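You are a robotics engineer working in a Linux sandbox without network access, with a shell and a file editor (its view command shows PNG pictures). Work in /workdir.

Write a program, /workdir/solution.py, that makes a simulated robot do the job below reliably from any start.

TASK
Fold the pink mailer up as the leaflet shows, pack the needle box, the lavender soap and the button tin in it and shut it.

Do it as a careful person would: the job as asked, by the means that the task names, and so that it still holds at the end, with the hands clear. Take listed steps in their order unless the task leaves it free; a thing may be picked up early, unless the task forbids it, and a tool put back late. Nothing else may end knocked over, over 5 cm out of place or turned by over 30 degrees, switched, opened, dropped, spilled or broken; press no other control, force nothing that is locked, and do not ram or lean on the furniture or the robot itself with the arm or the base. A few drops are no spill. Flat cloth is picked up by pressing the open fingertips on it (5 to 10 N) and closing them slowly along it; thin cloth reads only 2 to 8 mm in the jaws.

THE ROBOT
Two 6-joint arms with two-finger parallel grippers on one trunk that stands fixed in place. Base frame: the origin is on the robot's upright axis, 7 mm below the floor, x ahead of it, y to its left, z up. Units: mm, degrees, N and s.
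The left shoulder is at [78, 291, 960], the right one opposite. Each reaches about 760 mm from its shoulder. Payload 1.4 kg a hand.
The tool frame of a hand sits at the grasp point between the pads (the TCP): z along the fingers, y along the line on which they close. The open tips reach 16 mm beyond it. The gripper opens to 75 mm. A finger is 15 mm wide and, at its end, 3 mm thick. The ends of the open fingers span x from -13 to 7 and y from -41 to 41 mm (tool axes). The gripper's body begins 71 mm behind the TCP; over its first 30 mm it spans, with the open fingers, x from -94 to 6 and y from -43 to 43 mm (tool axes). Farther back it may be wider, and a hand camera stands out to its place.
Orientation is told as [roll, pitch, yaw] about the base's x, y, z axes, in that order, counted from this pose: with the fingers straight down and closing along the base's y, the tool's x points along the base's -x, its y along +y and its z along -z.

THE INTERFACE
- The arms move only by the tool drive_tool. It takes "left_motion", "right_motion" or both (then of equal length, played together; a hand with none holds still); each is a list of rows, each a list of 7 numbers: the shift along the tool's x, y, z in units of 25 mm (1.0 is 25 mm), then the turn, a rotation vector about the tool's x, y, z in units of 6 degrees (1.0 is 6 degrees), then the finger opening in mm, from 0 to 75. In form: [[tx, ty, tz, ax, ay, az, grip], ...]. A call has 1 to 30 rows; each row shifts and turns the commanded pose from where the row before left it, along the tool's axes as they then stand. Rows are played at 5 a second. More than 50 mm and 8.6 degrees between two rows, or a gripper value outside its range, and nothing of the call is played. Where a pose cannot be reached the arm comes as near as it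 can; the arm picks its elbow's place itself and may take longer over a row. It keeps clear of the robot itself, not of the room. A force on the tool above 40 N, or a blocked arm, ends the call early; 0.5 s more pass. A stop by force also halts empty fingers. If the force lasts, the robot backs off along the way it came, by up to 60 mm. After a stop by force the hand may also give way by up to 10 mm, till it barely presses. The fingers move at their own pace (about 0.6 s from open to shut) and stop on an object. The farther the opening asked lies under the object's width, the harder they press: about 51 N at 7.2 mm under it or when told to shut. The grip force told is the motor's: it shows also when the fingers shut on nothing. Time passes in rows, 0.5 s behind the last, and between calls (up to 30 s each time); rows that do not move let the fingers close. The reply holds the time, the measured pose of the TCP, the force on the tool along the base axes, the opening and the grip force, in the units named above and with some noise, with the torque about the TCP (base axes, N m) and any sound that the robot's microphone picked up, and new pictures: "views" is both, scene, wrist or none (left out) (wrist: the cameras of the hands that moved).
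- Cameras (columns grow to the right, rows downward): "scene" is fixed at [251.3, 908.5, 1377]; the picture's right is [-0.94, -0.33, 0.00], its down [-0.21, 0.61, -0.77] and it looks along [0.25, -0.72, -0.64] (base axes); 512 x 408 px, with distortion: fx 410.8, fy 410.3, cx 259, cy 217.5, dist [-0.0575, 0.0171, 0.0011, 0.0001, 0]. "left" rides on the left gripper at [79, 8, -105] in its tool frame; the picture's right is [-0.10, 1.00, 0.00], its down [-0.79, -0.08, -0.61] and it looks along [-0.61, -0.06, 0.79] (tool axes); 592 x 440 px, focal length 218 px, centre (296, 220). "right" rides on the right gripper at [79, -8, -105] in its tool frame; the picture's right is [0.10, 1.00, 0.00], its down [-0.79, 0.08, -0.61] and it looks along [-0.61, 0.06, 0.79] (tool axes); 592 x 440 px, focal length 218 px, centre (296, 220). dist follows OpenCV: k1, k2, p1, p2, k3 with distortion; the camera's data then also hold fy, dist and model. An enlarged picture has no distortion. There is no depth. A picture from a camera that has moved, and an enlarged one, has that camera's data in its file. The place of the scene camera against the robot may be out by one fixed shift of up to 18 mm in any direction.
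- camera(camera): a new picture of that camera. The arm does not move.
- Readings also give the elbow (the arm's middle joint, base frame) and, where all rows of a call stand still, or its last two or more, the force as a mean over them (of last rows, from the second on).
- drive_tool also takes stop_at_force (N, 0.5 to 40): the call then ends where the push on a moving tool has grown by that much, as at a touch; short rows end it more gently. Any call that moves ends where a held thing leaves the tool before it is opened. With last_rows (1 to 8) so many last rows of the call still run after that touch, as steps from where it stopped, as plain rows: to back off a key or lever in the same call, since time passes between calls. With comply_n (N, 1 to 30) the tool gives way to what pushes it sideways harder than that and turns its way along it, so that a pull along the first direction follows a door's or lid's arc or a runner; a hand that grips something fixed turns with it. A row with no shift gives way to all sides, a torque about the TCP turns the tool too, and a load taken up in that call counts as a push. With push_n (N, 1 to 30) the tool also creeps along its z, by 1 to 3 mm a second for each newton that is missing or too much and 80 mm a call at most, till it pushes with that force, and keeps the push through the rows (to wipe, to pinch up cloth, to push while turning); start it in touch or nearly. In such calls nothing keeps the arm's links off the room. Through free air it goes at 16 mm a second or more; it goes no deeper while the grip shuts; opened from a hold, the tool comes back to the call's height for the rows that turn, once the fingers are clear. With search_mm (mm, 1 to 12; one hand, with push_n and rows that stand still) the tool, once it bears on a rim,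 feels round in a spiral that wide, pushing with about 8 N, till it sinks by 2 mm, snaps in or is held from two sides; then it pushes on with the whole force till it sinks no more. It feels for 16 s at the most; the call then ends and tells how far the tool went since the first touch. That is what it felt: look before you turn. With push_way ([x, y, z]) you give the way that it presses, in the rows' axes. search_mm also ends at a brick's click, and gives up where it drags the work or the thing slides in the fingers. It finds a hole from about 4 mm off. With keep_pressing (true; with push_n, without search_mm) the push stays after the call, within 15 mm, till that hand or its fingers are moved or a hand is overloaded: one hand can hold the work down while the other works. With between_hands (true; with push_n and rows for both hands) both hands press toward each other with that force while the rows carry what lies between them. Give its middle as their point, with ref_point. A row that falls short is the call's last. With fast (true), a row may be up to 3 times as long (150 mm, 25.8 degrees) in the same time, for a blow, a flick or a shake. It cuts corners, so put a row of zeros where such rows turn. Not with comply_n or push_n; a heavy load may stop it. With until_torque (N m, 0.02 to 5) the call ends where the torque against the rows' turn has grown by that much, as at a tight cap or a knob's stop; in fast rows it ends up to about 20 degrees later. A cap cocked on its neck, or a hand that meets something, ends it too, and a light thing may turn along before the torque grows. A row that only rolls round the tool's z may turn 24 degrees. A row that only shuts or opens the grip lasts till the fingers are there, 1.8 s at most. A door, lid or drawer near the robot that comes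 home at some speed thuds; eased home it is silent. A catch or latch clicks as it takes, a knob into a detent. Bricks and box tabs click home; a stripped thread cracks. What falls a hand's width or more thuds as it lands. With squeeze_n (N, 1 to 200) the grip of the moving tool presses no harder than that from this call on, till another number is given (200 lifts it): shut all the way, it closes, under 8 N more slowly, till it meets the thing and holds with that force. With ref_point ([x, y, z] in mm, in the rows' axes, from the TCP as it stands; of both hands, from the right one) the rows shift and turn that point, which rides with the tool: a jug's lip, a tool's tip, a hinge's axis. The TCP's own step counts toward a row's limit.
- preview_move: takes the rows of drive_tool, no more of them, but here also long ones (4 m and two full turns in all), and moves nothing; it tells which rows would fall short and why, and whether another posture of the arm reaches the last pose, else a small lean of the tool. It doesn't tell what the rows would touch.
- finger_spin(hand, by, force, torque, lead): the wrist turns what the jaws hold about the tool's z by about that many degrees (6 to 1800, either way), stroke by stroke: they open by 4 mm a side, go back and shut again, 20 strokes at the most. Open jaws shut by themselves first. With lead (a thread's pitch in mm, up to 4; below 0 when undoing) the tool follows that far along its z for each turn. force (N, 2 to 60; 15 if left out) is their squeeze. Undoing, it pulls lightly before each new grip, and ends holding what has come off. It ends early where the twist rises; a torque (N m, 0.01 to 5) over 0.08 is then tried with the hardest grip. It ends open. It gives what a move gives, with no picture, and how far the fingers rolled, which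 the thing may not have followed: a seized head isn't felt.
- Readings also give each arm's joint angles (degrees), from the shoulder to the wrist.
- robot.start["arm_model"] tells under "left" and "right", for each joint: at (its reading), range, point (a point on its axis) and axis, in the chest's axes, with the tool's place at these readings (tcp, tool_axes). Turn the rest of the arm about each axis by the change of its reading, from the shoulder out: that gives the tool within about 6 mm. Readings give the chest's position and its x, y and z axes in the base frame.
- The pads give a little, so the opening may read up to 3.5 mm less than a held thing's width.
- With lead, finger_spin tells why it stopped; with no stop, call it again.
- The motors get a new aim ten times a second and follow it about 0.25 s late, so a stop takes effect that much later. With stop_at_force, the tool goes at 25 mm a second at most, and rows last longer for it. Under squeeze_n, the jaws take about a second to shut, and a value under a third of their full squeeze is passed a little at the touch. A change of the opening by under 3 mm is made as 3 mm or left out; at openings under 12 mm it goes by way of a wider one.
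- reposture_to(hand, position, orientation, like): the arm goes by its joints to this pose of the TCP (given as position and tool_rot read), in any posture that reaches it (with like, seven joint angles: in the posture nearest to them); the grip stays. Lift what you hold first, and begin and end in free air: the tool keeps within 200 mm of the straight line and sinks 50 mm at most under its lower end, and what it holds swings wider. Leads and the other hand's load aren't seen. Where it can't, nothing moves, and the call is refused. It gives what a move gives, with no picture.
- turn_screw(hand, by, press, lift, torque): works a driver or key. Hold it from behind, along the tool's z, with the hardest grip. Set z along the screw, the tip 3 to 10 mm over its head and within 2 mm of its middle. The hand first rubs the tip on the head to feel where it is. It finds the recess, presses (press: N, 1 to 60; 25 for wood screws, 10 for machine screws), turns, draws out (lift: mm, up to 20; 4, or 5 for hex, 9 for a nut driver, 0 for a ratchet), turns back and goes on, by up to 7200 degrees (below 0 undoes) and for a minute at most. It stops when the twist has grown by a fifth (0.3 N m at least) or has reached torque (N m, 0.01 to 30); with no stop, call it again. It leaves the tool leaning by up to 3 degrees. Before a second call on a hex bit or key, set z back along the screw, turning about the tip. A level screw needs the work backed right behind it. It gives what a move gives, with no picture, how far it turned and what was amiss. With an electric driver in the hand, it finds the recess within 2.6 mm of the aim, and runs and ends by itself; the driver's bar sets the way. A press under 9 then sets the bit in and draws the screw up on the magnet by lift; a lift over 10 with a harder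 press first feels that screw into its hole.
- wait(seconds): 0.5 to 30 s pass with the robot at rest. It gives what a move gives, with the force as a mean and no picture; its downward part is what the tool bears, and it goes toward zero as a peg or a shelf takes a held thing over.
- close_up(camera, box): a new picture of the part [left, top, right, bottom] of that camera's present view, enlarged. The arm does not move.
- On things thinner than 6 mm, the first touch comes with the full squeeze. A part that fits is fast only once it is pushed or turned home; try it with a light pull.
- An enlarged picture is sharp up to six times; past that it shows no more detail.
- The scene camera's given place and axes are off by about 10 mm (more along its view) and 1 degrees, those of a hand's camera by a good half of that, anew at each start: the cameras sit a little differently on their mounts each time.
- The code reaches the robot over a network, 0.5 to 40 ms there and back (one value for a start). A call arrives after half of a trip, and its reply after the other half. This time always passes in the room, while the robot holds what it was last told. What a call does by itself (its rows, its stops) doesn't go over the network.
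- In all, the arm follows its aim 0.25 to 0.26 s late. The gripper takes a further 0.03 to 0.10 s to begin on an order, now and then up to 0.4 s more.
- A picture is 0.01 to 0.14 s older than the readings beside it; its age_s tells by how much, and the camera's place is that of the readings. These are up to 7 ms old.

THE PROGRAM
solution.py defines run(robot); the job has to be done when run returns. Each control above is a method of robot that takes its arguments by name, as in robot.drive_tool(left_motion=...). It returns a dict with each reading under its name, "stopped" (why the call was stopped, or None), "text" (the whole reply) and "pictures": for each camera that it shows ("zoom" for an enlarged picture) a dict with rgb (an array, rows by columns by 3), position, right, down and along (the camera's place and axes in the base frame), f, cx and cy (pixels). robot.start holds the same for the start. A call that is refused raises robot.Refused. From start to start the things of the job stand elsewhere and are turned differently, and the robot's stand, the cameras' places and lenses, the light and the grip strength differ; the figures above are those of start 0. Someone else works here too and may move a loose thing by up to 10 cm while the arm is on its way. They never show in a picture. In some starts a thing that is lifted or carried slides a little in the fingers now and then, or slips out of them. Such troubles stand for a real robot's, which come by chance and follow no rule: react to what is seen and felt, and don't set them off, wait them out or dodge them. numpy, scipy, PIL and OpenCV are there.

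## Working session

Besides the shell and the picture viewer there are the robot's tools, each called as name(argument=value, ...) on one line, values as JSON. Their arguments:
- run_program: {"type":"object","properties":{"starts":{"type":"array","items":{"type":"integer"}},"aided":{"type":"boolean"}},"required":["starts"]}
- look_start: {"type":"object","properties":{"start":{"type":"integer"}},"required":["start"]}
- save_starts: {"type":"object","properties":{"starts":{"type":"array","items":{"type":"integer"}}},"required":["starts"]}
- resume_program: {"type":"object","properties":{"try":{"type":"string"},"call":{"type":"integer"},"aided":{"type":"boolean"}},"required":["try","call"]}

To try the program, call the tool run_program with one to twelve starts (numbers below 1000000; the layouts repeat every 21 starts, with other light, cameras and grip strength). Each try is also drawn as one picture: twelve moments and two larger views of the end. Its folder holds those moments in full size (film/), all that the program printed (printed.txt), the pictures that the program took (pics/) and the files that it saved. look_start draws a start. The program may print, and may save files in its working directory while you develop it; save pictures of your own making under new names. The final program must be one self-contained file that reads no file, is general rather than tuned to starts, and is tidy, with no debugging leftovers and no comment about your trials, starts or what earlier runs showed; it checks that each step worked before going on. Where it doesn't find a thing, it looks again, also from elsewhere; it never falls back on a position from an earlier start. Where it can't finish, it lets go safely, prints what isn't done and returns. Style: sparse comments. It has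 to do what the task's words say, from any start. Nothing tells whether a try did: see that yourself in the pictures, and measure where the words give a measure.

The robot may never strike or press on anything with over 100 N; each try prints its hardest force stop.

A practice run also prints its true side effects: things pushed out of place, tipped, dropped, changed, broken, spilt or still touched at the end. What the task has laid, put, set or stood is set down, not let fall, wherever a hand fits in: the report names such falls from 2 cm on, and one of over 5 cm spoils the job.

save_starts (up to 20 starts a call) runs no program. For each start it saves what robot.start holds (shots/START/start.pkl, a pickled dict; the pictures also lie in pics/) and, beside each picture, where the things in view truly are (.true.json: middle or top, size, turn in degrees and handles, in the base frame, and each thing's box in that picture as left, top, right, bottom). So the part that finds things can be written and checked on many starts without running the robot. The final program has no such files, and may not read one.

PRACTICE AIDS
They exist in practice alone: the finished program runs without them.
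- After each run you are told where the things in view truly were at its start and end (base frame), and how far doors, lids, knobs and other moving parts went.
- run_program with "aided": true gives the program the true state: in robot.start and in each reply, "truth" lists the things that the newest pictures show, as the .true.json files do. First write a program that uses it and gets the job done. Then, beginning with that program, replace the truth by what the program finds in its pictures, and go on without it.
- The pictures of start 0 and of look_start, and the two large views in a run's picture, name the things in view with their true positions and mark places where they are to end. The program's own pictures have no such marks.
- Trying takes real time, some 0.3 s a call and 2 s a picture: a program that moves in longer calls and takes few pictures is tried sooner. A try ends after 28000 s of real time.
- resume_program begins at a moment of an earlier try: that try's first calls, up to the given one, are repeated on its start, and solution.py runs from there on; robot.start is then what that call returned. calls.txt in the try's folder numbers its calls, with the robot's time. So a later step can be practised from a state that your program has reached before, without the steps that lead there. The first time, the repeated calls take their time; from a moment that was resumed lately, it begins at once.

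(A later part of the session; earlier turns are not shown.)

```bash
cd /workdir; python3 - <<'E'
exec(open('/tmp/l.py').read())
import glob
L=pickle.load(open(sorted(glob.glob('/workdir/runs/*/log.pkl'))[-1],'rb'))
for i,(tag,c,r) in enumerate(L):
    p=np.array(r['left_position']);m=ik('left',p,from_rpy(r['left_tool_rot']))[0];q=ik('left',*c)[0]
    if i==0:q0=q
    if i%2==0:print(tag,r['t'],round(q[0]-q0[0],1) if tag=='j' else (int(c[0][2]),p),(m-q).round(2).tolist(),r['left_contact_force'])
E
```

```text
a 3.1 (860, array([399. , 521.8, 862.5])) [0.17, -1.39, 1.64, -1.57, 0.53, -1.03] [-5.2, -3.6, -1.4]
j 4.5 0.4 [-0.1, -1.32, 1.25, -0.85, 0.11, -0.4] [-5.0, -3.5, -1.2]
j 6.1 1.2 [-0.31, -1.55, 1.41, -0.92, -0.65, -0.41] [-6.3, -5.4, 0.0]
j 7.5 2.0 [-0.34, -1.43, 1.23, -0.87, -0.84, -0.44] [-6.2, -4.9, -0.6]
j 8.9 2.8 [-0.37, -1.16, 0.86, -0.53, -0.86, -0.49] [-6.0, -3.9, -0.9]
j 10.3 3.6 [-0.17, -1.37, 0.97, -0.57, -1.05, -0.3] [-6.3, -4.9, -0.2]
j 11.8 3.6 [0.05, -0.72, 0.22, 0.28, -0.39, 0.19] [-3.4, -2.9, 0.0]
j 13.2 2.8 [0.48, 0.13, -0.68, 0.86, 0.31, 0.53] [0.5, 0.4, 1.2]
j 14.6 2.0 [0.44, 0.82, -0.99, 0.77, 0.62, 0.81] [4.4, 3.6, 0.3]
j 16.0 1.2 [0.39, 1.56, -0.47, 0.52, 0.53, 0.65] [3.6, 5.3, 0.1]
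j 17.7 0.4 [0.27, 1.95, -0.8, 0.56, 0.74, 0.55] [5.9, 3.9, -0.5]
j 19.1 -0.4 [0.25, 1.76, -0.68, 0.51, 0.74, 0.35] [5.2, 3.4, 0.2]
j 20.5 -1.2 [0.29, 1.47, -0.32, 0.35, 0.68, 0.69] [5.7, 3.9, -0.5]
j 21.9 -2.0 [0.37, 1.66, -0.65, 0.68, 0.47, 0.68] [5.9, 4.7, 0.8]
j 23.4 -2.8 [0.43, 1.59, -0.74, 0.65, 0.54, 0.73] [6.0, 3.4, -0.6]
j 25.0 -3.6 [0.39, 1.73, -0.87, 0.91, 0.55, 0.59] [6.2, 3.4, -0.1]
j 26.4 -3.6 [0.07, 1.11, -0.17, 0.29, 0.29, 0.36] [3.3, 1.2, -0.2]
j 27.8 -2.8 [-0.39, 0.3, 0.64, -0.18, -0.47, -0.29] [-3.0, -3.2, -1.2]
j 29.2 -2.0 [-0.48, -0.41, 1.23, -0.62, -0.61, -0.58] [-3.9, -3.1, -0.4]
j 30.7 -1.2 [-0.27, -1.27, 1.12, -0.51, -0.82, -0.39] [-5.9, -3.7, -0.4]
j 32.1 -0.4 [-0.33, -1.14, 0.87, -0.49, -0.81, -0.63] [-5.9, -4.5, -1.0]
s 33.5 (860, array([401.5, 515.7, 864.8])) [-0.38, -1.24, 0.84, -0.34, -0.53, -0.38] [-6.3, -3.6, -0.4]
s 34.9 (860, array([401.5, 515.7, 864.8])) [-0.35, -1.19, 0.76, -0.26, -0.62, -0.35] [-5.7, -3.9, -0.5]
z 36.6 (800, array([400.1, 515.5, 808.1])) [-0.28, -0.67, -0.74, 1.97, -0.6, -0.38] [1.6, -0.1, 1.4]
z 38.0 (792, array([407. , 519.5, 803.8])) [-0.3, -1.15, -1.08, 0.91, -0.51, -0.41] [0.0, 0.3, 2.1]
z 39.4 (784, array([406.7, 519.6, 795.3])) [-0.27, -1.21, -0.86, 0.74, -0.51, -0.38] [0.9, 0.1, 1.5]
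z 40.8 (776, array([406.8, 519.3, 787.6])) [-0.3, -1.4, -0.6, 0.6, -0.56, -0.31] [0.1, 0.4, 2.6]
z 42.2 (768, array([406.3, 519.4, 778.6])) [-0.24, -1.3, -0.52, 0.55, -0.6, -0.25] [0.2, 0.5, 1.8]
z 43.7 (760, array([407.2, 519.9, 771.8])) [-0.27, -1.3, -0.83, 0.81, -0.51, -0.38] [0.1, -0.4, 2.7]
z 45.1 (752, array([406.2, 519.4, 767.1])) [-0.23, -1.91, -0.52, 1.17, -0.6, -0.34] [-0.8, -1.8, 4.7]
z 46.5 (744, array([406.4, 519.7, 766.8])) [-0.21, -2.79, -0.84, 2.37, -0.6, -0.31] [-2.0, -1.2, 7.6]
z 48.0 (736, array([406.4, 519.8, 766.4])) [-0.2, -3.75, -0.99, 3.48, -0.6, -0.3] [-3.7, -3.0, 11.4]
z 49.4 (728, array([406.4, 519.6, 766. ])) [-0.24, -4.69, -1.16, 4.66, -0.55, -0.25] [-4.2, -3.6, 15.1]
z 50.8 (720, array([406.5, 519.7, 765.6])) [-0.26, -5.6, -1.37, 5.87, -0.5, -0.26] [-3.9, -3.3, 18.3]
z 52.2 (728, array([406.5, 519.6, 765.9])) [-0.26, -4.57, -1.34, 4.82, -0.5, -0.37] [-2.4, -3.7, 16.9]
z 53.6 (736, array([406.5, 519.7, 766.3])) [-0.25, -3.57, -1.28, 3.76, -0.5, -0.36] [0.4, -1.5, 14.2]
z 55.1 (744, array([406.5, 519.6, 766.6])) [-0.26, -2.6, -1.13, 2.63, -0.5, -0.37] [1.0, -0.8, 10.9]
z 56.5 (752, array([406.5, 519.7, 766.9])) [-0.25, -1.64, -0.95, 1.5, -0.5, -0.36] [0.1, -0.8, 8.9]
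z 57.9 (760, array([406.4, 519.8, 767.3])) [-0.23, -0.75, -0.69, 0.34, -0.5, -0.34] [2.1, 0.4, 5.9]
z 59.3 (768, array([406.2, 519.1, 767.7])) [-0.27, 0.06, -0.26, -0.85, -0.59, -0.37] [1.1, -0.5, 2.7]
z 60.8 (776, array([405.7, 518.8, 768.2])) [-0.27, 0.97, -0.02, -1.77, -0.58, -0.38] [2.2, 0.6, -1.2]
z 62.2 (784, array([396.2, 513.6, 770.4])) [-0.26, 1.7, 0.53, -0.55, -0.54, -0.37] [1.8, 0.3, -3.0]
z 63.6 (792, array([394.3, 512.6, 776.3])) [-0.23, 1.89, 0.8, -0.51, -0.61, -0.34] [0.1, 0.0, -3.1]
z 65.1 (800, array([394.1, 511.9, 785.5])) [-0.33, 1.54, 1.14, -0.55, -0.52, -0.44] [-0.3, 0.0, -2.4]
p 73.0 (830, array([398.7, 514.9, 788.3])) [-0.29, 4.19, 2.8, -5.67, -0.52, -0.39] [0.4, -0.2, -1.7]
p 78.0 (830, array([401.5, 516.3, 819.2])) [-0.33, 0.54, 1.58, -2.32, -0.46, -0.43] [0.3, -1.1, -0.9]
```

```bash
cd /workdir; cat > exp/ctl0.py <<'E'
KP=V(80,80,80,10,10,10);LAG=V(.33,1.35,.8,.55,.7,.5);BIAS=V(0,-.15,-.1,0,0,0)
TIP=V(-5,0,16)
class Ctl(Rig):
    def __init__(s,robot):
        super().__init__(robot);s.aim={};s.sg={};s.F={};s.trim={}
        for h in s.cmd:
            p,R=s.cmd[h];s.aim[h]=(p+R@TIP,R);s.sg[h]=np.zeros(6);s.F[h]=np.zeros(3);s.trim[h]=np.zeros(6)
    def tip(s,h):
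        p,R=s.pose(h);return p+R@TIP
    def plan(s,h,path,step,turn):
        out=[];g=s.grip[h]
        for w in path:
            p0,R0=s.aim[h];F0=s.F[h];p1=w.get('p',p0);R1=w.get('R',R0);F1=np.array(w.get('F',F0),float);g=w.get('g',g)
            d=rv(R0.T@R1);n=max(w.get('n',1),int(np.ceil(max(np.linalg.norm(p1-p0)/w.get('step',step),np.linalg.norm(d)/turn))))
            ql=ik(h,p0-R0@TIP,R0)[0]
            for i in range(1,n+1):
                t=i/n;p=p0+(p1-p0)*t;R=R0@Rot.from_rotvec(np.radians(d)*t).as_matrix();q,m=ik(h,p-R@TIP,R)
                if m<2 or (q<LIM[:,0]+1).any() or (q>LIM[:,1]-1).any(): raise RuntimeError(f'unreachable {h} {p} {q} {m}')
                s.sg[h]=np.clip(s.sg[h]+(q-ql)/.12,-1,1);s.trim[h]*=np.exp(-abs(q-ql)/2);ql=q
                qc=q+LAG*s.sg[h]+BIAS+s.trim[h]+np.degrees(jac(h,q,p)[:3].T@(F0+(F1-F0)*t)/KP)
                out.append((*fk(h,qc),g))
            s.aim[h]=(p1,R1);s.F[h]=F1
        return out
    def go(s,step=25,turn=6,**kw):
        for h in('left','right'):
            if h in kw: kw[h]=s.plan(h,kw[h],step,turn)
        return s.move(step=49,turn=8.5,**kw)
    def settle(s,h,n=3,tol=1.2):
        for i in range(n):
            p,R=s.aim[h]
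            if np.linalg.norm(s.tip(h)-p)<tol: break
            e=ik(h,p-R@TIP,R)[0]-ik(h,*s.pose(h))[0];big=abs(e)>V(.08,.08,.08,.15,.2,.4)
            same=np.sign(e)*s.sg[h]>.9
            s.trim[h]=np.where(big,np.where(same,s.trim[h]+.7*e,0),s.trim[h]);s.sg[h]=np.where(big,np.sign(e),s.sg[h])
            s.go(**{h:[{}]})
    def show(s,h,tag='',fr=None):
        p=s.tip(h);e=p-s.aim[h][0];f=s.force(h)
        if fr: p,e,f=fr[1].T@(p-fr[0]),fr[1].T@e,fr[1].T@f
        x=[l for l in s.r['text'].split('\n') if 'sound' in l or 'click' in l]
        print(s.n,tag,h[0],'p',p,'e',e,'F',f,x or '',s.angles() if s.r.get('pictures') else '')
    def frame(s):
        m=s.T['pink mailer'];return np.array(m['centre']),rot('z',m['yaw'])
Z=V(0,0,1)
def cs(a): return np.cos(np.radians(a))
def sn(a): return np.sin(np.radians(a))
def hd(a): return V(cs(a),sn(a),0)
E
cat > exp/e4.py <<'E'
def run(robot):
    g=Ctl(robot);fr=C,M=g.frame();W=lambda *a:C+M@V(*a);u,v=M[:,0],M[:,1]
    RR=tool(hd(50)*sn(35)-Z*cs(35),-hd(50))
    RL=tool(u*sn(30)-Z*cs(30),-v)
    g.go(right=[dict(p=W(40,0,40),R=RR,g=0)],left=[dict(p=W(-266,0,30),R=RL,g=0)]);g.show('left','',fr);g.show('right','',fr)
    g.settle('left');g.show('left','',fr)
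    g.go(right=[dict(p=W(40,0,1)),dict(F=-7*Z,n=2)],left=[dict(p=W(-266,0,-1.5)),dict(F=-1.5*Z)],step=8);g.show('left','',fr);g.show('right','',fr)
    g.go(left=[dict(p=W(-253,0,-1.5)),dict(F=4*u-Z*.5,n=3)],step=3,views='wrist');g.show('left','',fr)
    def arc(a,r): return W(-98.4-r*cs(a),0,r*sn(a))
    for a,r,f in((3,154,4),(8,154,3),(15,150,1),(25,135,0)):
        g.go(left=[dict(p=arc(a,r),F=f*u)],step=4,views='wrist');g.show('left',a,fr)
    for top in(45,70,90):
        g.go(left=[dict(p=arc(a,r)) for a,r in((15,100),(20,60))]+[dict(p=arc(a,55),R=tool(u*sn(60)-Z*cs(60),-v)) for a in np.linspace(30,top,5)],step=10,views='both');g.show('left',top,fr)
        g.go(left=[dict(p=arc(12,80))],step=10,views='both');g.show('left','rel',fr)
    g.r=robot.wait(seconds=20);g.pic('scene');print(g.angles())
E
cat exp/lib0.py exp/kin0.py exp/ctl0.py exp/e4.py > solution.py
```

```text
(no output)
```

run_program(starts=[19], aided=true)

```text
start 19: the program crashed; ended at 24 s after 12 calls; force stops 0; side effects: swap box is still touched; picture: runs/006_start19/film.png
truly, at the start (base frame, mm): pink mailer middle [446.0, 123.0, 751.0], turned -93.0 degrees; needle box middle [478.0, -289.0, 766.0], turned 49.0 degrees; pink mailer inside top [450.0, 123.0, 753.0], turned -93.0 degrees; lavender soap middle [411.0, -222.0, 766.0], turned 40.0 degrees; button tin middle [545.0, -357.0, 766.0], turned 45.0 degrees; pink mailer right front ear middle [349.0, 8.0, 751.0], turned to -0.0 degrees (shut 90.0, open 0.0); pink mailer front wall middle [353.0, 128.0, 751.0], turned to 0.0 degrees (shut 90.0, open 0.0); pink mailer right outer wall middle [439.0, -11.0, 751.0], turned to -0.0 degrees (shut 90.0, open 0.0); pink mailer left front ear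 middle [360.0, 248.0, 751.0], turned to -0.0 degrees (shut 90.0, open 0.0); pink mailer right wall top middle [438.0, -51.0, 751.0], turned to 0.0 degrees (shut 90.0, open 0.0); pink mailer right inner wall middle [436.0, -90.0, 751.0], turned to 0.0 degrees (shut 90.0, open 0.0); pink mailer left outer wall middle [452.0, 258.0, 751.0], turned to -0.0 degrees (shut 90.0, open 0.0); pink mailer right back ear middle [532.0, -1.0, 751.0], turned to 0.0 degrees (shut 90.0, open 0.0); pink mailer back wall middle [539.0, 119.0, 751.0], turned to -0.0 degrees (shut 90.0, open 0.0); pink mailer left wall top middle [454.0, 298.0, 751.0], turned to 0.0 degrees (shut 90.0, open 0.0); pink mailer left back ear middle [543.0, 239.0, 751.0], turned to 0.0 degrees (shut 90.0, open 0.0)
truly, at the end (base frame, mm): pink mailer middle [447.0, 125.0, 751.0], turned -93.0 degrees; needle box middle [478.0, -289.0, 766.0], turned 49.0 degrees; pink mailer inside top [451.0, 125.0, 753.0], turned -93.0 degrees; lavender soap middle [411.0, -222.0, 766.0], turned 40.0 degrees; button tin middle [545.0, -357.0, 766.0], turned 45.0 degrees; pink mailer left wall top middle [456.0, 300.0, 751.0], turned to -0.0 degrees (shut 90.0, open 0.0); pink mailer left inner wall middle [457.0, 339.0, 751.0], turned to -0.0 degrees (shut 90.0, open 0.0); pink mailer left outer wall middle [454.0, 260.0, 751.0], turned to 0.0 degrees (shut 90.0, open 0.0); pink mailer right outer wall middle [441.0, -10.0, 751.0], turned to 0.0 degrees (shut 90.0, open 0.0); pink mailer right front ear middle [350.0, 9.0, 751.0], turned to 0.0 degrees (shut 90.0, open 0.0); pink mailer front wall middle [355.0, 129.0, 751.0], turned to 0.0 degrees (shut 90.0, open 0.0); pink mailer right back ear middle [533.0,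 1.0, 751.0], turned to 0.0 degrees (shut 90.0, open 0.0); pink mailer left front ear middle [362.0, 249.0, 751.0], turned to 0.0 degrees (shut 90.0, open 0.0); pink mailer back wall middle [541.0, 121.0, 751.0], turned to -0.0 degrees (shut 90.0, open 0.0); pink mailer left back ear middle [545.0, 241.0, 751.0], turned to 0.0 degrees (shut 90.0, open 0.0); pink mailer right inner wall middle [438.0, -89.0, 751.0], turned to -0.0 degrees (shut 90.0, open 0.0)
truly, parts that move: pink mailer right front ear turns from 90 (shut) to 0 (open) degrees: -0 at the start, -0 to -0 on the way, 0 at the end; pink mailer front wall turns from 90 (shut) to 0 (open) degrees: 0 at the start, 0 to 0 on the way, 0 at the end; pink mailer right outer wall turns from 90 (shut) to 0 (open) degrees: -0 at the start, -0 to -0 on the way, 0 at the end; pink mailer left front ear turns from 90 (shut) to 0 (open) degrees: -0 at the start, -0 to -0 on the way, 0 at the end; pink mailer right wall top turns from 90 (shut) to 0 (open) degrees: 0 at the start, 0 to 0 on the way, -0 at the end; pink mailer right inner wall turns from 90 (shut) to 0 (open) degrees: 0 at the start, 0 to 0 on the way, -0 at the end; pink mailer left outer wall turns from 90 (shut) to 0 (open) degrees: -0 at the start, -0 to -0 on the way, 0 at the end; pink mailer right back ear turns from 90 (shut) to 0 (open) degrees: 0 at the start, 0 to 0 on the way, 0 at the end
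1  l p [-269.3   -0.5   30.5] e [-3.3 -0.5  0.5] F [ 5.1 -6.9  0.1]  
1  r p [42.1 -2.  39.5] e [ 2.1 -2.  -0.5] F [ 4.5 -4.2  0.9]  
4  l p [-266.3   -1.    28.9] e [-0.3 -1.  -1.1] F [-4.2  6.1 -1.8]  
5  l p [-265.1   -1.8   -1. ] e [ 0.9 -1.8  0.5] F [-0.6 -0.3  3.3]  
5  r p [39.4 -1.9 12.8] e [-0.6 -1.9 11.8] F [ 3.4 -2.1 14.8]  
6  l p [-246.6    3.2    1.3] e [6.4 3.2 2.8] F [-6.8  7.5  0. ]  M[447.0, 125.0, 751.0] y-93.0 t0 
7 3 l p [-231.3   -6.1   11.2] e [20.9 -6.1  3.1] F [-3.8  4.9 -2.5]  M[447.0, 125.0, 751.0] y-93.0 t0 
8 8 l p [-232.9   -1.7   24.8] e [18.  -1.7  3.4] F [-0.7  1.1 -2.1]  M[447.0, 125.0, 751.0] y-93.0 t0 
9 15 l p [-234.3   -1.2   40.3] e [ 9.  -1.2  1.5] F [-4.7  6.8 -2.1]  M[447.0, 125.0, 751.0] y-93.0 t0 
10 25 l p [-216.7    1.2   56.3] e [ 4.1  1.2 -0.8] F [-2.6  5.8 -1.4]  M[447.0, 125.0, 751.0] y-93.0 t0 
11 45 l p [-138.9   -0.2   34.4] e [-1.6 -0.2 -4.5] F [-4.3  5.6 -2.9]  M[447.0, 125.0, 751.0] y-93.0 t0 
12 rel l p [-177.3    1.5   17.1] e [-0.7  1.5  0.5] F [ 3.3 -6.   2.8]  M[447.0, 125.0, 751.0] y-93.0 t0 
Traceback (most recent call last):
  File "solution.py", line 161, in run
    g.go(left=[dict(p=arc(a,r)) for a,r in((15,100),(20,60))]+[dict(p=arc(a,55),R=tool(u*sn(60)-Z*cs(60),-v)) for a in np.linspace(30,top,5)],step=10,views='both');g.show('left',top,fr)
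    ~~~~^^^^^^^^^^^^^^^^^^^^^^^^^^^^^^^^^^^^^^^^^^^^^^^^^^^^^^^^^^^^^^^^^^^^^^^^^^^^^^^^^^^^^^^^^^^^^^^^^^^^^^^^^^^^^^^^^^^^^^^^^^^^^^^^^^^^^^^^^^^^^^^^^^^^^^^^^^^
  File "solution.py", line 128, in go
    if h in kw: kw[h]=s.plan(h,kw[h],step,turn)
                      ~~~~~~^^^^^^^^^^^^^^^^^^^
  File "solution.py", line 120, in plan
    if m<2 or (q<LIM[:,0]+1).any() or (q>LIM[:,1]-1).any(): raise RuntimeError(f'unreachable {h} {p} {q} {m}')
                                                            ^^^^^^^^^^^^^^^^^^^^^^^^^^^^^^^^^^^^^^^^^^^^^^^^^^
RuntimeError: unreachable left [455.6 305.5 770.7] [ 20.   77.8  47.4  88.8 -52.9  40.4] 22.125024690067107
```

```bash
cd /workdir; cat > exp/e4.py <<'E'
def run(robot):
    g=Ctl(robot);fr=C,M=g.frame();W=lambda *a:C+M@V(*a);u,v=M[:,0],M[:,1]
    RR=tool(hd(50)*sn(35)-Z*cs(35),-hd(50))
    g.go(right=[dict(p=W(40,0,40),R=RR,g=0),dict(p=W(40,0,12),step=8),dict(F=-8*Z,n=2)])
    for name,RL,w,off in(('inner25',tool(u*sn(25)-Z*cs(25),-v),40,-20*(u*cs(25)+Z*sn(25))),('shut0',tool(-Z,-v),0,0*Z),('edge15',tool(u*sn(15)-Z*cs(15),u),0,0*Z)):
        print(name);W=lambda *a:C+M@V(*a)-off;fr=(C-off,M)
        g.go(left=[dict(p=W(-268,0,30),R=RL,g=w)])
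        g.go(left=[dict(p=W(-268,0,-1.5)),dict(F=-2.5*Z)],step=8);g.show('left','',fr)
        for x in(-258,-252):
            g.go(left=[dict(p=W(x,0,-1.5))],step=3);g.show('left',x,fr)
        for f in(2,4,6):
            g.go(left=[dict(F=f*u-Z*2.5,n=3)],step=3);g.show('left',f,fr)
        g.zoom('left',[230,150,350,240])
        def arc(a,r): return W(-98.4-r*cs(a),0,r*sn(a))
        for a,r,f in((3,154,5),(8,154,3),(15,152,2),(25,150,1)):
            g.go(left=[dict(p=arc(a,r),F=f*u)],step=4,views='wrist');g.show('left',a,fr)
        g.go(left=[dict(p=arc(25,180),F=0*u)],views='wrist');g.show('left','rel',fr)
E
cat exp/lib0.py exp/kin0.py exp/ctl0.py exp/e4.py > solution.py
```

```text
(no output)
```

run_program(starts=[19], aided=true)

```text
start 19: the program ran to its end; ended at 57 s after 41 calls; force stops 0; side effects: none; picture: runs/007_start19/film.png
truly, at the start (base frame, mm): pink mailer middle [446.0, 123.0, 751.0], turned -93.0 degrees; needle box middle [478.0, -289.0, 766.0], turned 49.0 degrees; pink mailer inside top [450.0, 123.0, 753.0], turned -93.0 degrees; lavender soap middle [411.0, -222.0, 766.0], turned 40.0 degrees; button tin middle [545.0, -357.0, 766.0], turned 45.0 degrees; pink mailer right front ear middle [349.0, 8.0, 751.0], turned to -0.0 degrees (shut 90.0, open 0.0); pink mailer front wall middle [353.0, 128.0, 751.0], turned to 0.0 degrees (shut 90.0, open 0.0); pink mailer right outer wall middle [439.0, -11.0, 751.0], turned to -0.0 degrees (shut 90.0, open 0.0); pink mailer left front ear middle [360.0, 248.0, 751.0], turned to -0.0 degrees (shut 90.0, open 0.0); pink mailer right wall top middle [438.0, -51.0, 751.0], turned to 0.0 degrees (shut 90.0, open 0.0); pink mailer right inner wall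 middle [436.0, -90.0, 751.0], turned to 0.0 degrees (shut 90.0, open 0.0); pink mailer left outer wall middle [452.0, 258.0, 751.0], turned to -0.0 degrees (shut 90.0, open 0.0); pink mailer right back ear middle [532.0, -1.0, 751.0], turned to 0.0 degrees (shut 90.0, open 0.0); pink mailer back wall middle [539.0, 119.0, 751.0], turned to -0.0 degrees (shut 90.0, open 0.0); pink mailer left wall top middle [454.0, 298.0, 751.0], turned to 0.0 degrees (shut 90.0, open 0.0); pink mailer left back ear middle [543.0, 239.0, 751.0], turned to 0.0 degrees (shut 90.0, open 0.0)
truly, at the end (base frame, mm): pink mailer middle [444.0, 107.0, 751.0], turned -91.0 degrees; needle box middle [478.0, -290.0, 766.0], turned 49.0 degrees; pink mailer inside top [448.0, 107.0, 753.0], turned -91.0 degrees; lavender soap middle [411.0, -223.0, 766.0], turned 40.0 degrees; button tin middle [545.0, -357.0, 766.0], turned 45.0 degrees; pink mailer right front ear middle [350.0, -12.0, 751.0], turned to 0.0 degrees (shut 90.0, open 0.0); pink mailer right outer wall middle [441.0, -28.0, 751.0], turned to 0.0 degrees (shut 90.0, open 0.0); pink mailer right wall top middle [440.0, -68.0, 751.0], turned to -0.0 degrees (shut 90.0, open 0.0); pink mailer right inner wall middle [440.0, -107.0, 751.0], turned to -0.0 degrees (shut 90.0, open 0.0); pink mailer left inner wall middle [448.0, 321.0, 753.0], turned to 1.0 degrees (shut 90.0, open 0.0); pink mailer front wall middle [351.0, 109.0, 751.0], turned to 0.0 degrees (shut 90.0, open 0.0); pink mailer right back ear middle [533.0, -15.0, 751.0], turned to 0.0 degrees (shut 90.0, open 0.0); pink mailer left wall top middle [447.0, 282.0, 751.0], turned to 1.1 degrees (shut 90.0, open 0.0); pink mailer left outer wall middle [447.0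, 242.0, 751.0], turned to -0.0 degrees (shut 90.0, open 0.0); pink mailer back wall middle [537.0, 105.0, 751.0], turned to -0.0 degrees (shut 90.0, open 0.0); pink mailer left back ear middle [538.0, 225.0, 751.0], turned to 0.0 degrees (shut 90.0, open 0.0)
truly, parts that move: pink mailer right front ear turns from 90 (shut) to 0 (open) degrees: -0 at the start, -0 to -0 on the way, 0 at the end; pink mailer front wall turns from 90 (shut) to 0 (open) degrees: 0 at the start, 0 to 0 on the way, 0 at the end; pink mailer right outer wall turns from 90 (shut) to 0 (open) degrees: -0 at the start, -0 to -0 on the way, 0 at the end; pink mailer left front ear turns from 90 (shut) to 0 (open) degrees: -0 at the start, -0 to -0 on the way, 0 at the end; pink mailer right wall top turns from 90 (shut) to 0 (open) degrees: 0 at the start, 0 to 0 on the way, -0 at the end; pink mailer right inner wall turns from 90 (shut) to 0 (open) degrees: 0 at the start, 0 to 0 on the way, -0 at the end; pink mailer left outer wall turns from 90 (shut) to 0 (open) degrees: -0 at the start, -0 to 1.8 on the way, -0 at the end; pink mailer right back ear turns from 90 (shut) to 0 (open) degrees: 0 at the start, 0 to 0 on the way, 0 at the end
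  M[446.0, 116.0, 751.0] y-92.0 t0 
12 8 l p [-227.5   -1.1   25.7] e [23.4 -1.1  4.3] F [-0.5  1.1 -2.2]  M[446.0, 116.0, 751.0] y-92.0 t0 
13 15 l p [-229.5    0.8   43.3] e [15.7  0.8  4. ] F [ 0.  -0.5 -1.8]  M[446.0, 116.0, 751.0] y-92.0 t0 
14 25 l p [-224.9    0.    65. ] e [9.4 0.  1.6] F [-1.   0.2 -3. ]  M[446.0, 116.0, 751.0] y-92.0 t0 
15 rel l p [-262.6    2.8   77.5] e [-1.   2.8  1.4] F [ 3.1 -7.3 -0.3]  M[446.0, 116.0, 751.0] y-92.0 t0 
shut0
17  l p [-267.5   -3.7   -1.1] e [ 0.5 -3.7  0.4] F [-0.5 -0.8  6.9]  
18 -258 l p [-266.1   -2.1   -0.2] e [-8.1 -2.1  1.3] F [-3.1  6.   1.4]  
19 -252 l p [-265.5   -2.3   -0.3] e [-13.5  -2.3   1.2] F [-5.1  4.9  2.5]  
20 2 l p [-260.3   -1.1   -0.4] e [-8.3 -1.1  1.1] F [-4.6  2.8  1.5]  
21 4 l p [-250.2    0.1   -0.6] e [1.8 0.1 0.9] F [-4.   4.5  1.7]  
22 6 l p [-232.7    1.4   -0.7] e [19.3  1.4  0.8] F [-2.7  3.9  1.1]  
24 3 l p [-232.1   -1.8    6.3] e [20.1 -1.8 -1.8] F [-1.5  3.2 -2.5]  M[444.0, 107.0, 751.0] y-91.0 t0 low=2
25 8 l p [-233.2   -3.2   19. ] e [17.7 -3.2 -2.4] F [ 0.3  0.1 -2.6]  M[444.0, 107.0, 751.0] y-91.0 t0 liw=1 lwt=1
26 15 l p [-233.1   -1.6   37.6] e [12.1 -1.6 -1.8] F [-0.8 -0.7 -2.8]  M[444.0, 107.0, 751.0] y-91.0 t0 liw=1 lwt=1
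27 25 l p [-228.9   -0.4   61.3] e [ 5.5 -0.4 -2.1] F [-0.7 -0.1 -1.8]  M[444.0, 107.0, 751.0] y-91.0 t0 liw=1 lwt=1
28 rel l p [-263.5    1.2   75.7] e [-1.9  1.2 -0.3] F [ 1.6 -6.5 -0.5]  M[444.0, 107.0, 751.0] y-91.0 t0 liw=1 lwt=1
edge15
30  l p [-266.8   -2.5   -3.2] e [ 1.2 -2.5 -1.7] F [ 1.5 -2.5  4.9]  
31 -258 l p [-264.2   -0.9   -2.4] e [-6.2 -0.9 -0.9] F [-5.6  3.4  0.6]  
32 -252 l p [-261.7   -0.2   -2.7] e [-9.7 -0.2 -1.2] F [-5.2  3.9  1.1]  
33 2 l p [-245.8    0.8   -1. ] e [6.2 0.8 0.5] F [-2.   1.2  0.1]  
34 4 l p [-235.6   -2.7    0.5] e [16.4 -2.7  2. ] F [-1.8  2.8 -0.3]  
35 6 l p [-224.8   -4.3    3.9] e [27.2 -4.3  5.4] F [-1.5  2.3 -0.7]  
37 3 l p [-222.7   -5.9   11. ] e [29.5 -5.9  2.9] F [-0.5 -0.9 -2.9]  M[444.0, 107.0, 751.0] y-91.0 t0 liw=1 lwt=1
38 8 l p [-227.    -0.8   25.1] e [23.9 -0.8  3.6] F [ 0.3  0.  -2.1]  M[444.0, 107.0, 751.0] y-91.0 t0 liw=1 lwt=1
39 15 l p [-228.8   -0.5   42.7] e [16.4 -0.5  3.4] F [ 0.4 -0.5 -3.1]  M[444.0, 107.0, 751.0] y-91.0 t0 liw=1 lwt=1
40 25 l p [-226.4    1.6   66.9] e [8.  1.6 3.5] F [-0.9  0.3 -1.2]  M[444.0, 107.0, 751.0] y-91.0 t0 liw=1 lwt=1
41 rel l p [-263.7    2.5   77.9] e [-2.2  2.5  1.8] F [ 3.5 -5.8  0.3]  M[444.0, 107.0, 751.0] y-91.0 t0 liw=1 lwt=1
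```

```bash
cd /workdir; head -8 runs/007_start19/printed.txt; python3 mont.py v/a.png 3 1 runs/007_start19/pics/*zoom.png runs/007_start19/film/0[358]*.png
```

```text
inner25
4  l p [-270.4   -0.4   -0.8] e [-2.4 -0.4  0.7] F [-0.5 -0.2  5.9]  
5 -258 l p [-267.6    0.7   -0.2] e [-9.6  0.7  1.3] F [-5.7  5.   1.9]  
6 -252 l p [-264.8    1.    -0.6] e [-12.8   1.    0.9] F [-7.   4.8  2.2]  
7 2 l p [-245.6    3.7    0.9] e [6.4 3.7 2.4] F [-1.9  2.   0.2]  
8 4 l p [-239.3    3.5    2.8] e [12.7  3.5  4.3] F [-2.4  4.2  0.8]  
9 6 l p [-226.    1.    7.] e [26.   1.   8.5] F [-0.6 -0.3  0.5]  
11 3 l p [-224.8   -3.    15. ] e [27.4 -3.   6.9] F [-1.4  0.7 -2.5]  M[446.0, 116.0, 751.0] y-92.0 t0 
```

View /workdir/v/a.png

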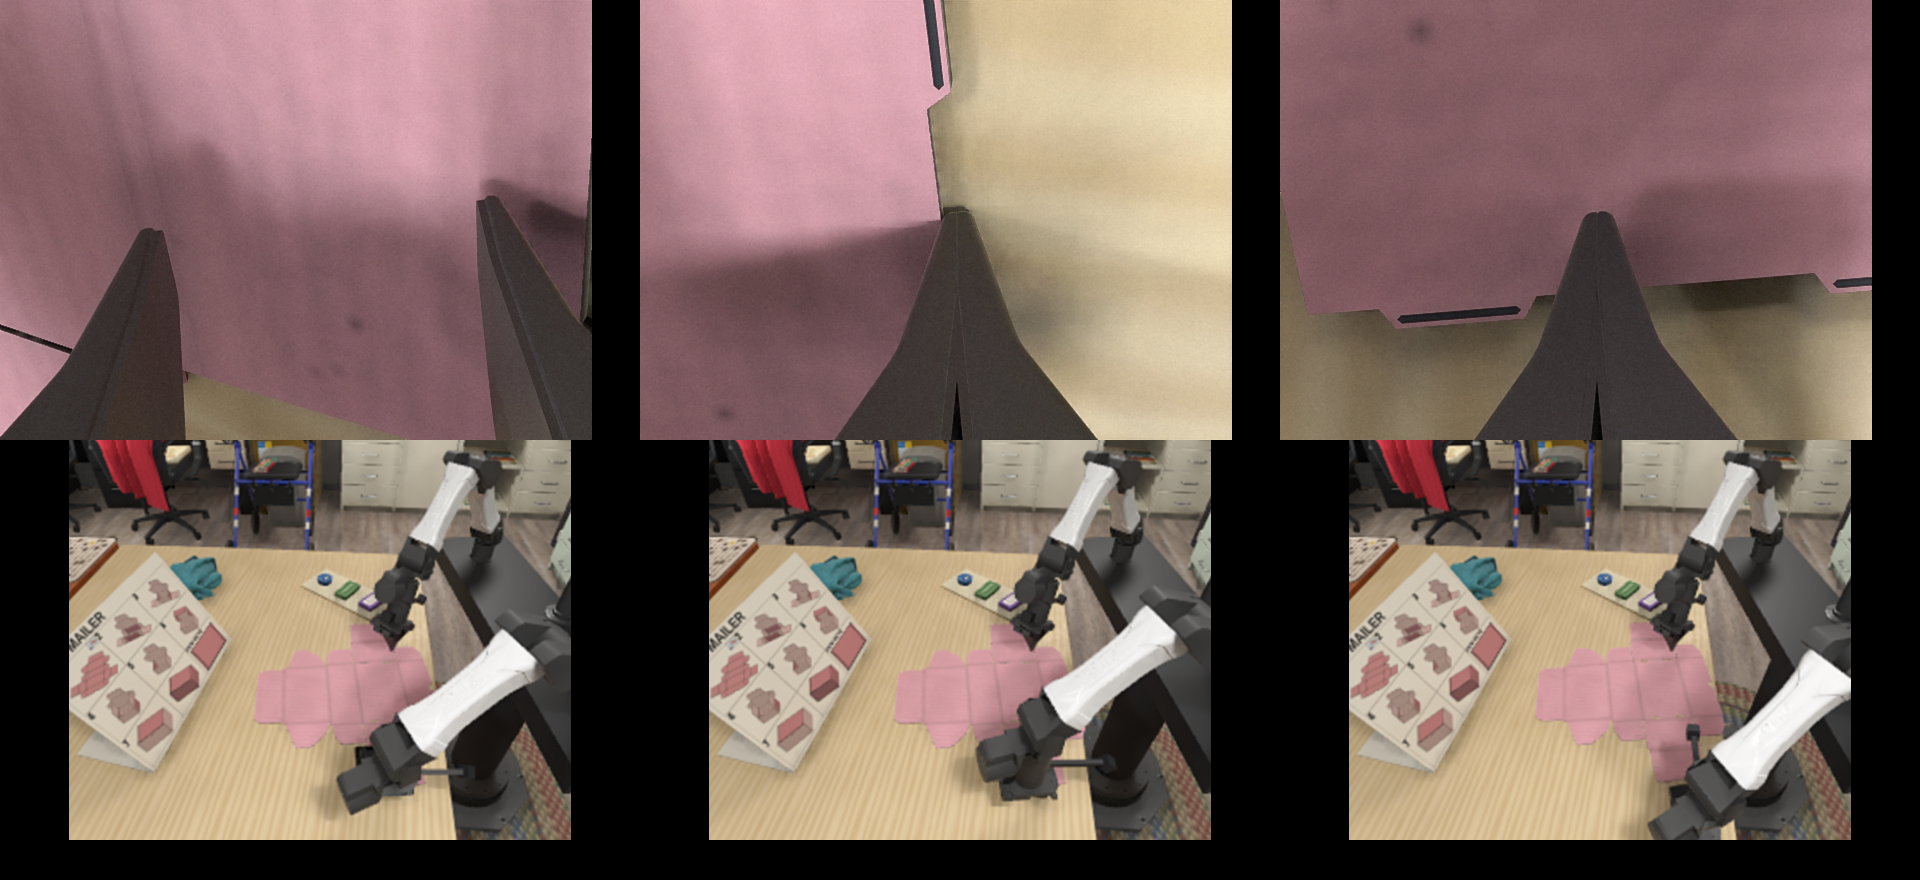

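```bash
cd /workdir
python3 - <<'E'
exec(open('/tmp/l.py').read())
np.set_printoptions(precision=2)
A={'left':[],'right':[]}
for s in range(20):
    d=pickle.load(open(f'/workdir/shots/{s}/start.pkl','rb'));o=[]
    for c in('scene','left','right'):
        f=cv2.GaussianBlur(d['pictures'][c]['rgb'].astype(np.float32),(0,0),1)+4
        t=np.log(f[...,0]*f[...,2]/f[...,1]**2);y=np.log(f[...,0]/f[...,2]);b=f[...,0]>110
        pk=b&(t>.22)&(t<.7);wd=b&(t<.1)&(y>.25)
        o+=[np.median(t[pk]) if pk.sum()>3000 else 0,np.median(t[wd]),np.median(y[wd])]
        if c!='scene':
            dark=f.max(-1)<95;T=[]
            for x0 in (236,358):
                l,n=ndi.label(cv2.morphologyEx(dark[165:250,x0-35:x0+35].astype(np.uint8),cv2.MORPH_OPEN,np.ones((2,2))));k=np.bincount(l[-1][l[-1]>0]).argmax();yy,xx=np.nonzero(l==k);m=yy.min();T+=[xx[yy<=m+1].mean()+x0-35+.5,m+165]
            A[c].append(T)
    print(s,np.array(o))
for c in A:
    a=np.array(A[c]);ok=(a[:,1]>166)&(a[:,3]>166);print(c,ok.sum(),a[ok].mean(0),a[ok].std(0))
    p=d['pictures'][c];Q=from_rpy(d[c+'_tool_rot']);o=Q.T@(p['position']-d[c+'_position']);R=Q.T@camR(p);m=np.median(a[ok],0);X=[]
    for m in a[ok]:
        r=[R@V((m[i]-296)/217.9,(m[i+1]-220)/217.9,1) for i in(0,2)]
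        t=np.linalg.lstsq(np.c_[-r[0],r[1]],V(0,77.5,0),rcond=None)[0];X.append(o+(r[0]*t[0]+r[1]*t[1])/2)
    print(np.median(X,0),np.std(X,0))
E
```

```text
0 [ 0.34 -0.11  0.34  0.34 -0.11  0.35  0.34 -0.11  0.38]
1 [ 0.33 -0.12  0.44  0.34 -0.12  0.44  0.36 -0.09  0.46]
2 [ 0.34 -0.12  0.44  0.3  -0.16  0.4   0.   -0.11  0.38]
3 [ 0.35 -0.1   0.45  0.33 -0.12  0.34  0.3  -0.12  0.38]
4 [ 0.37 -0.08  0.48  0.37 -0.09  0.45  0.38 -0.08  0.4 ]
5 [ 0.32 -0.12  0.35  0.28 -0.16  0.34  0.28 -0.14  0.34]
6 [ 0.31 -0.14  0.4   0.32 -0.13  0.42  0.34 -0.04  0.39]
7 [ 0.33 -0.11  0.34  0.34 -0.11  0.37  0.34 -0.1   0.35]
8 [ 0.35 -0.1   0.39  0.31 -0.14  0.36  0.35 -0.09  0.4 ]
9 [ 0.33 -0.14  0.43  0.34 -0.11  0.5   0.37 -0.09  0.35]
10 [ 0.34 -0.13  0.42  0.37 -0.05  0.45  0.35 -0.09  0.43]
11 [ 0.37 -0.12  0.4   0.37 -0.1   0.39  0.38 -0.1   0.43]
12 [ 0.34 -0.11  0.39  0.34 -0.11  0.34  0.35 -0.11  0.32]
13 [ 0.33 -0.13  0.4   0.34 -0.11  0.48  0.34 -0.11  0.38]
14 [ 0.36 -0.08  0.44  0.32 -0.12  0.35  0.33 -0.12  0.31]
15 [ 0.34 -0.11  0.44  0.34 -0.11  0.44  0.34 -0.1   0.4 ]
16 [ 0.3  -0.15  0.36  0.3  -0.15  0.34  0.29 -0.17  0.27]
17 [ 0.36 -0.08  0.31  0.36 -0.08  0.3   0.34 -0.1   0.3 ]
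18 [ 0.3  -0.15  0.46  0.32 -0.12  0.45  0.28 -0.02  0.34]
19 [ 0.33 -0.12  0.39  0.34 -0.11  0.31  0.33 -0.11  0.38]
left 20 [237.65 203.6  358.62 193.65] [6.27 4.13 6.15 4.54]
[ 4.28  1.98 13.12] [4.15 3.44 6.18]
right 20 [236.73 193.65 358.77 204.2 ] [7.39 5.76 6.49 5.11]
[ 6.66  1.   11.35] [6.04 3.76 6.36]
```

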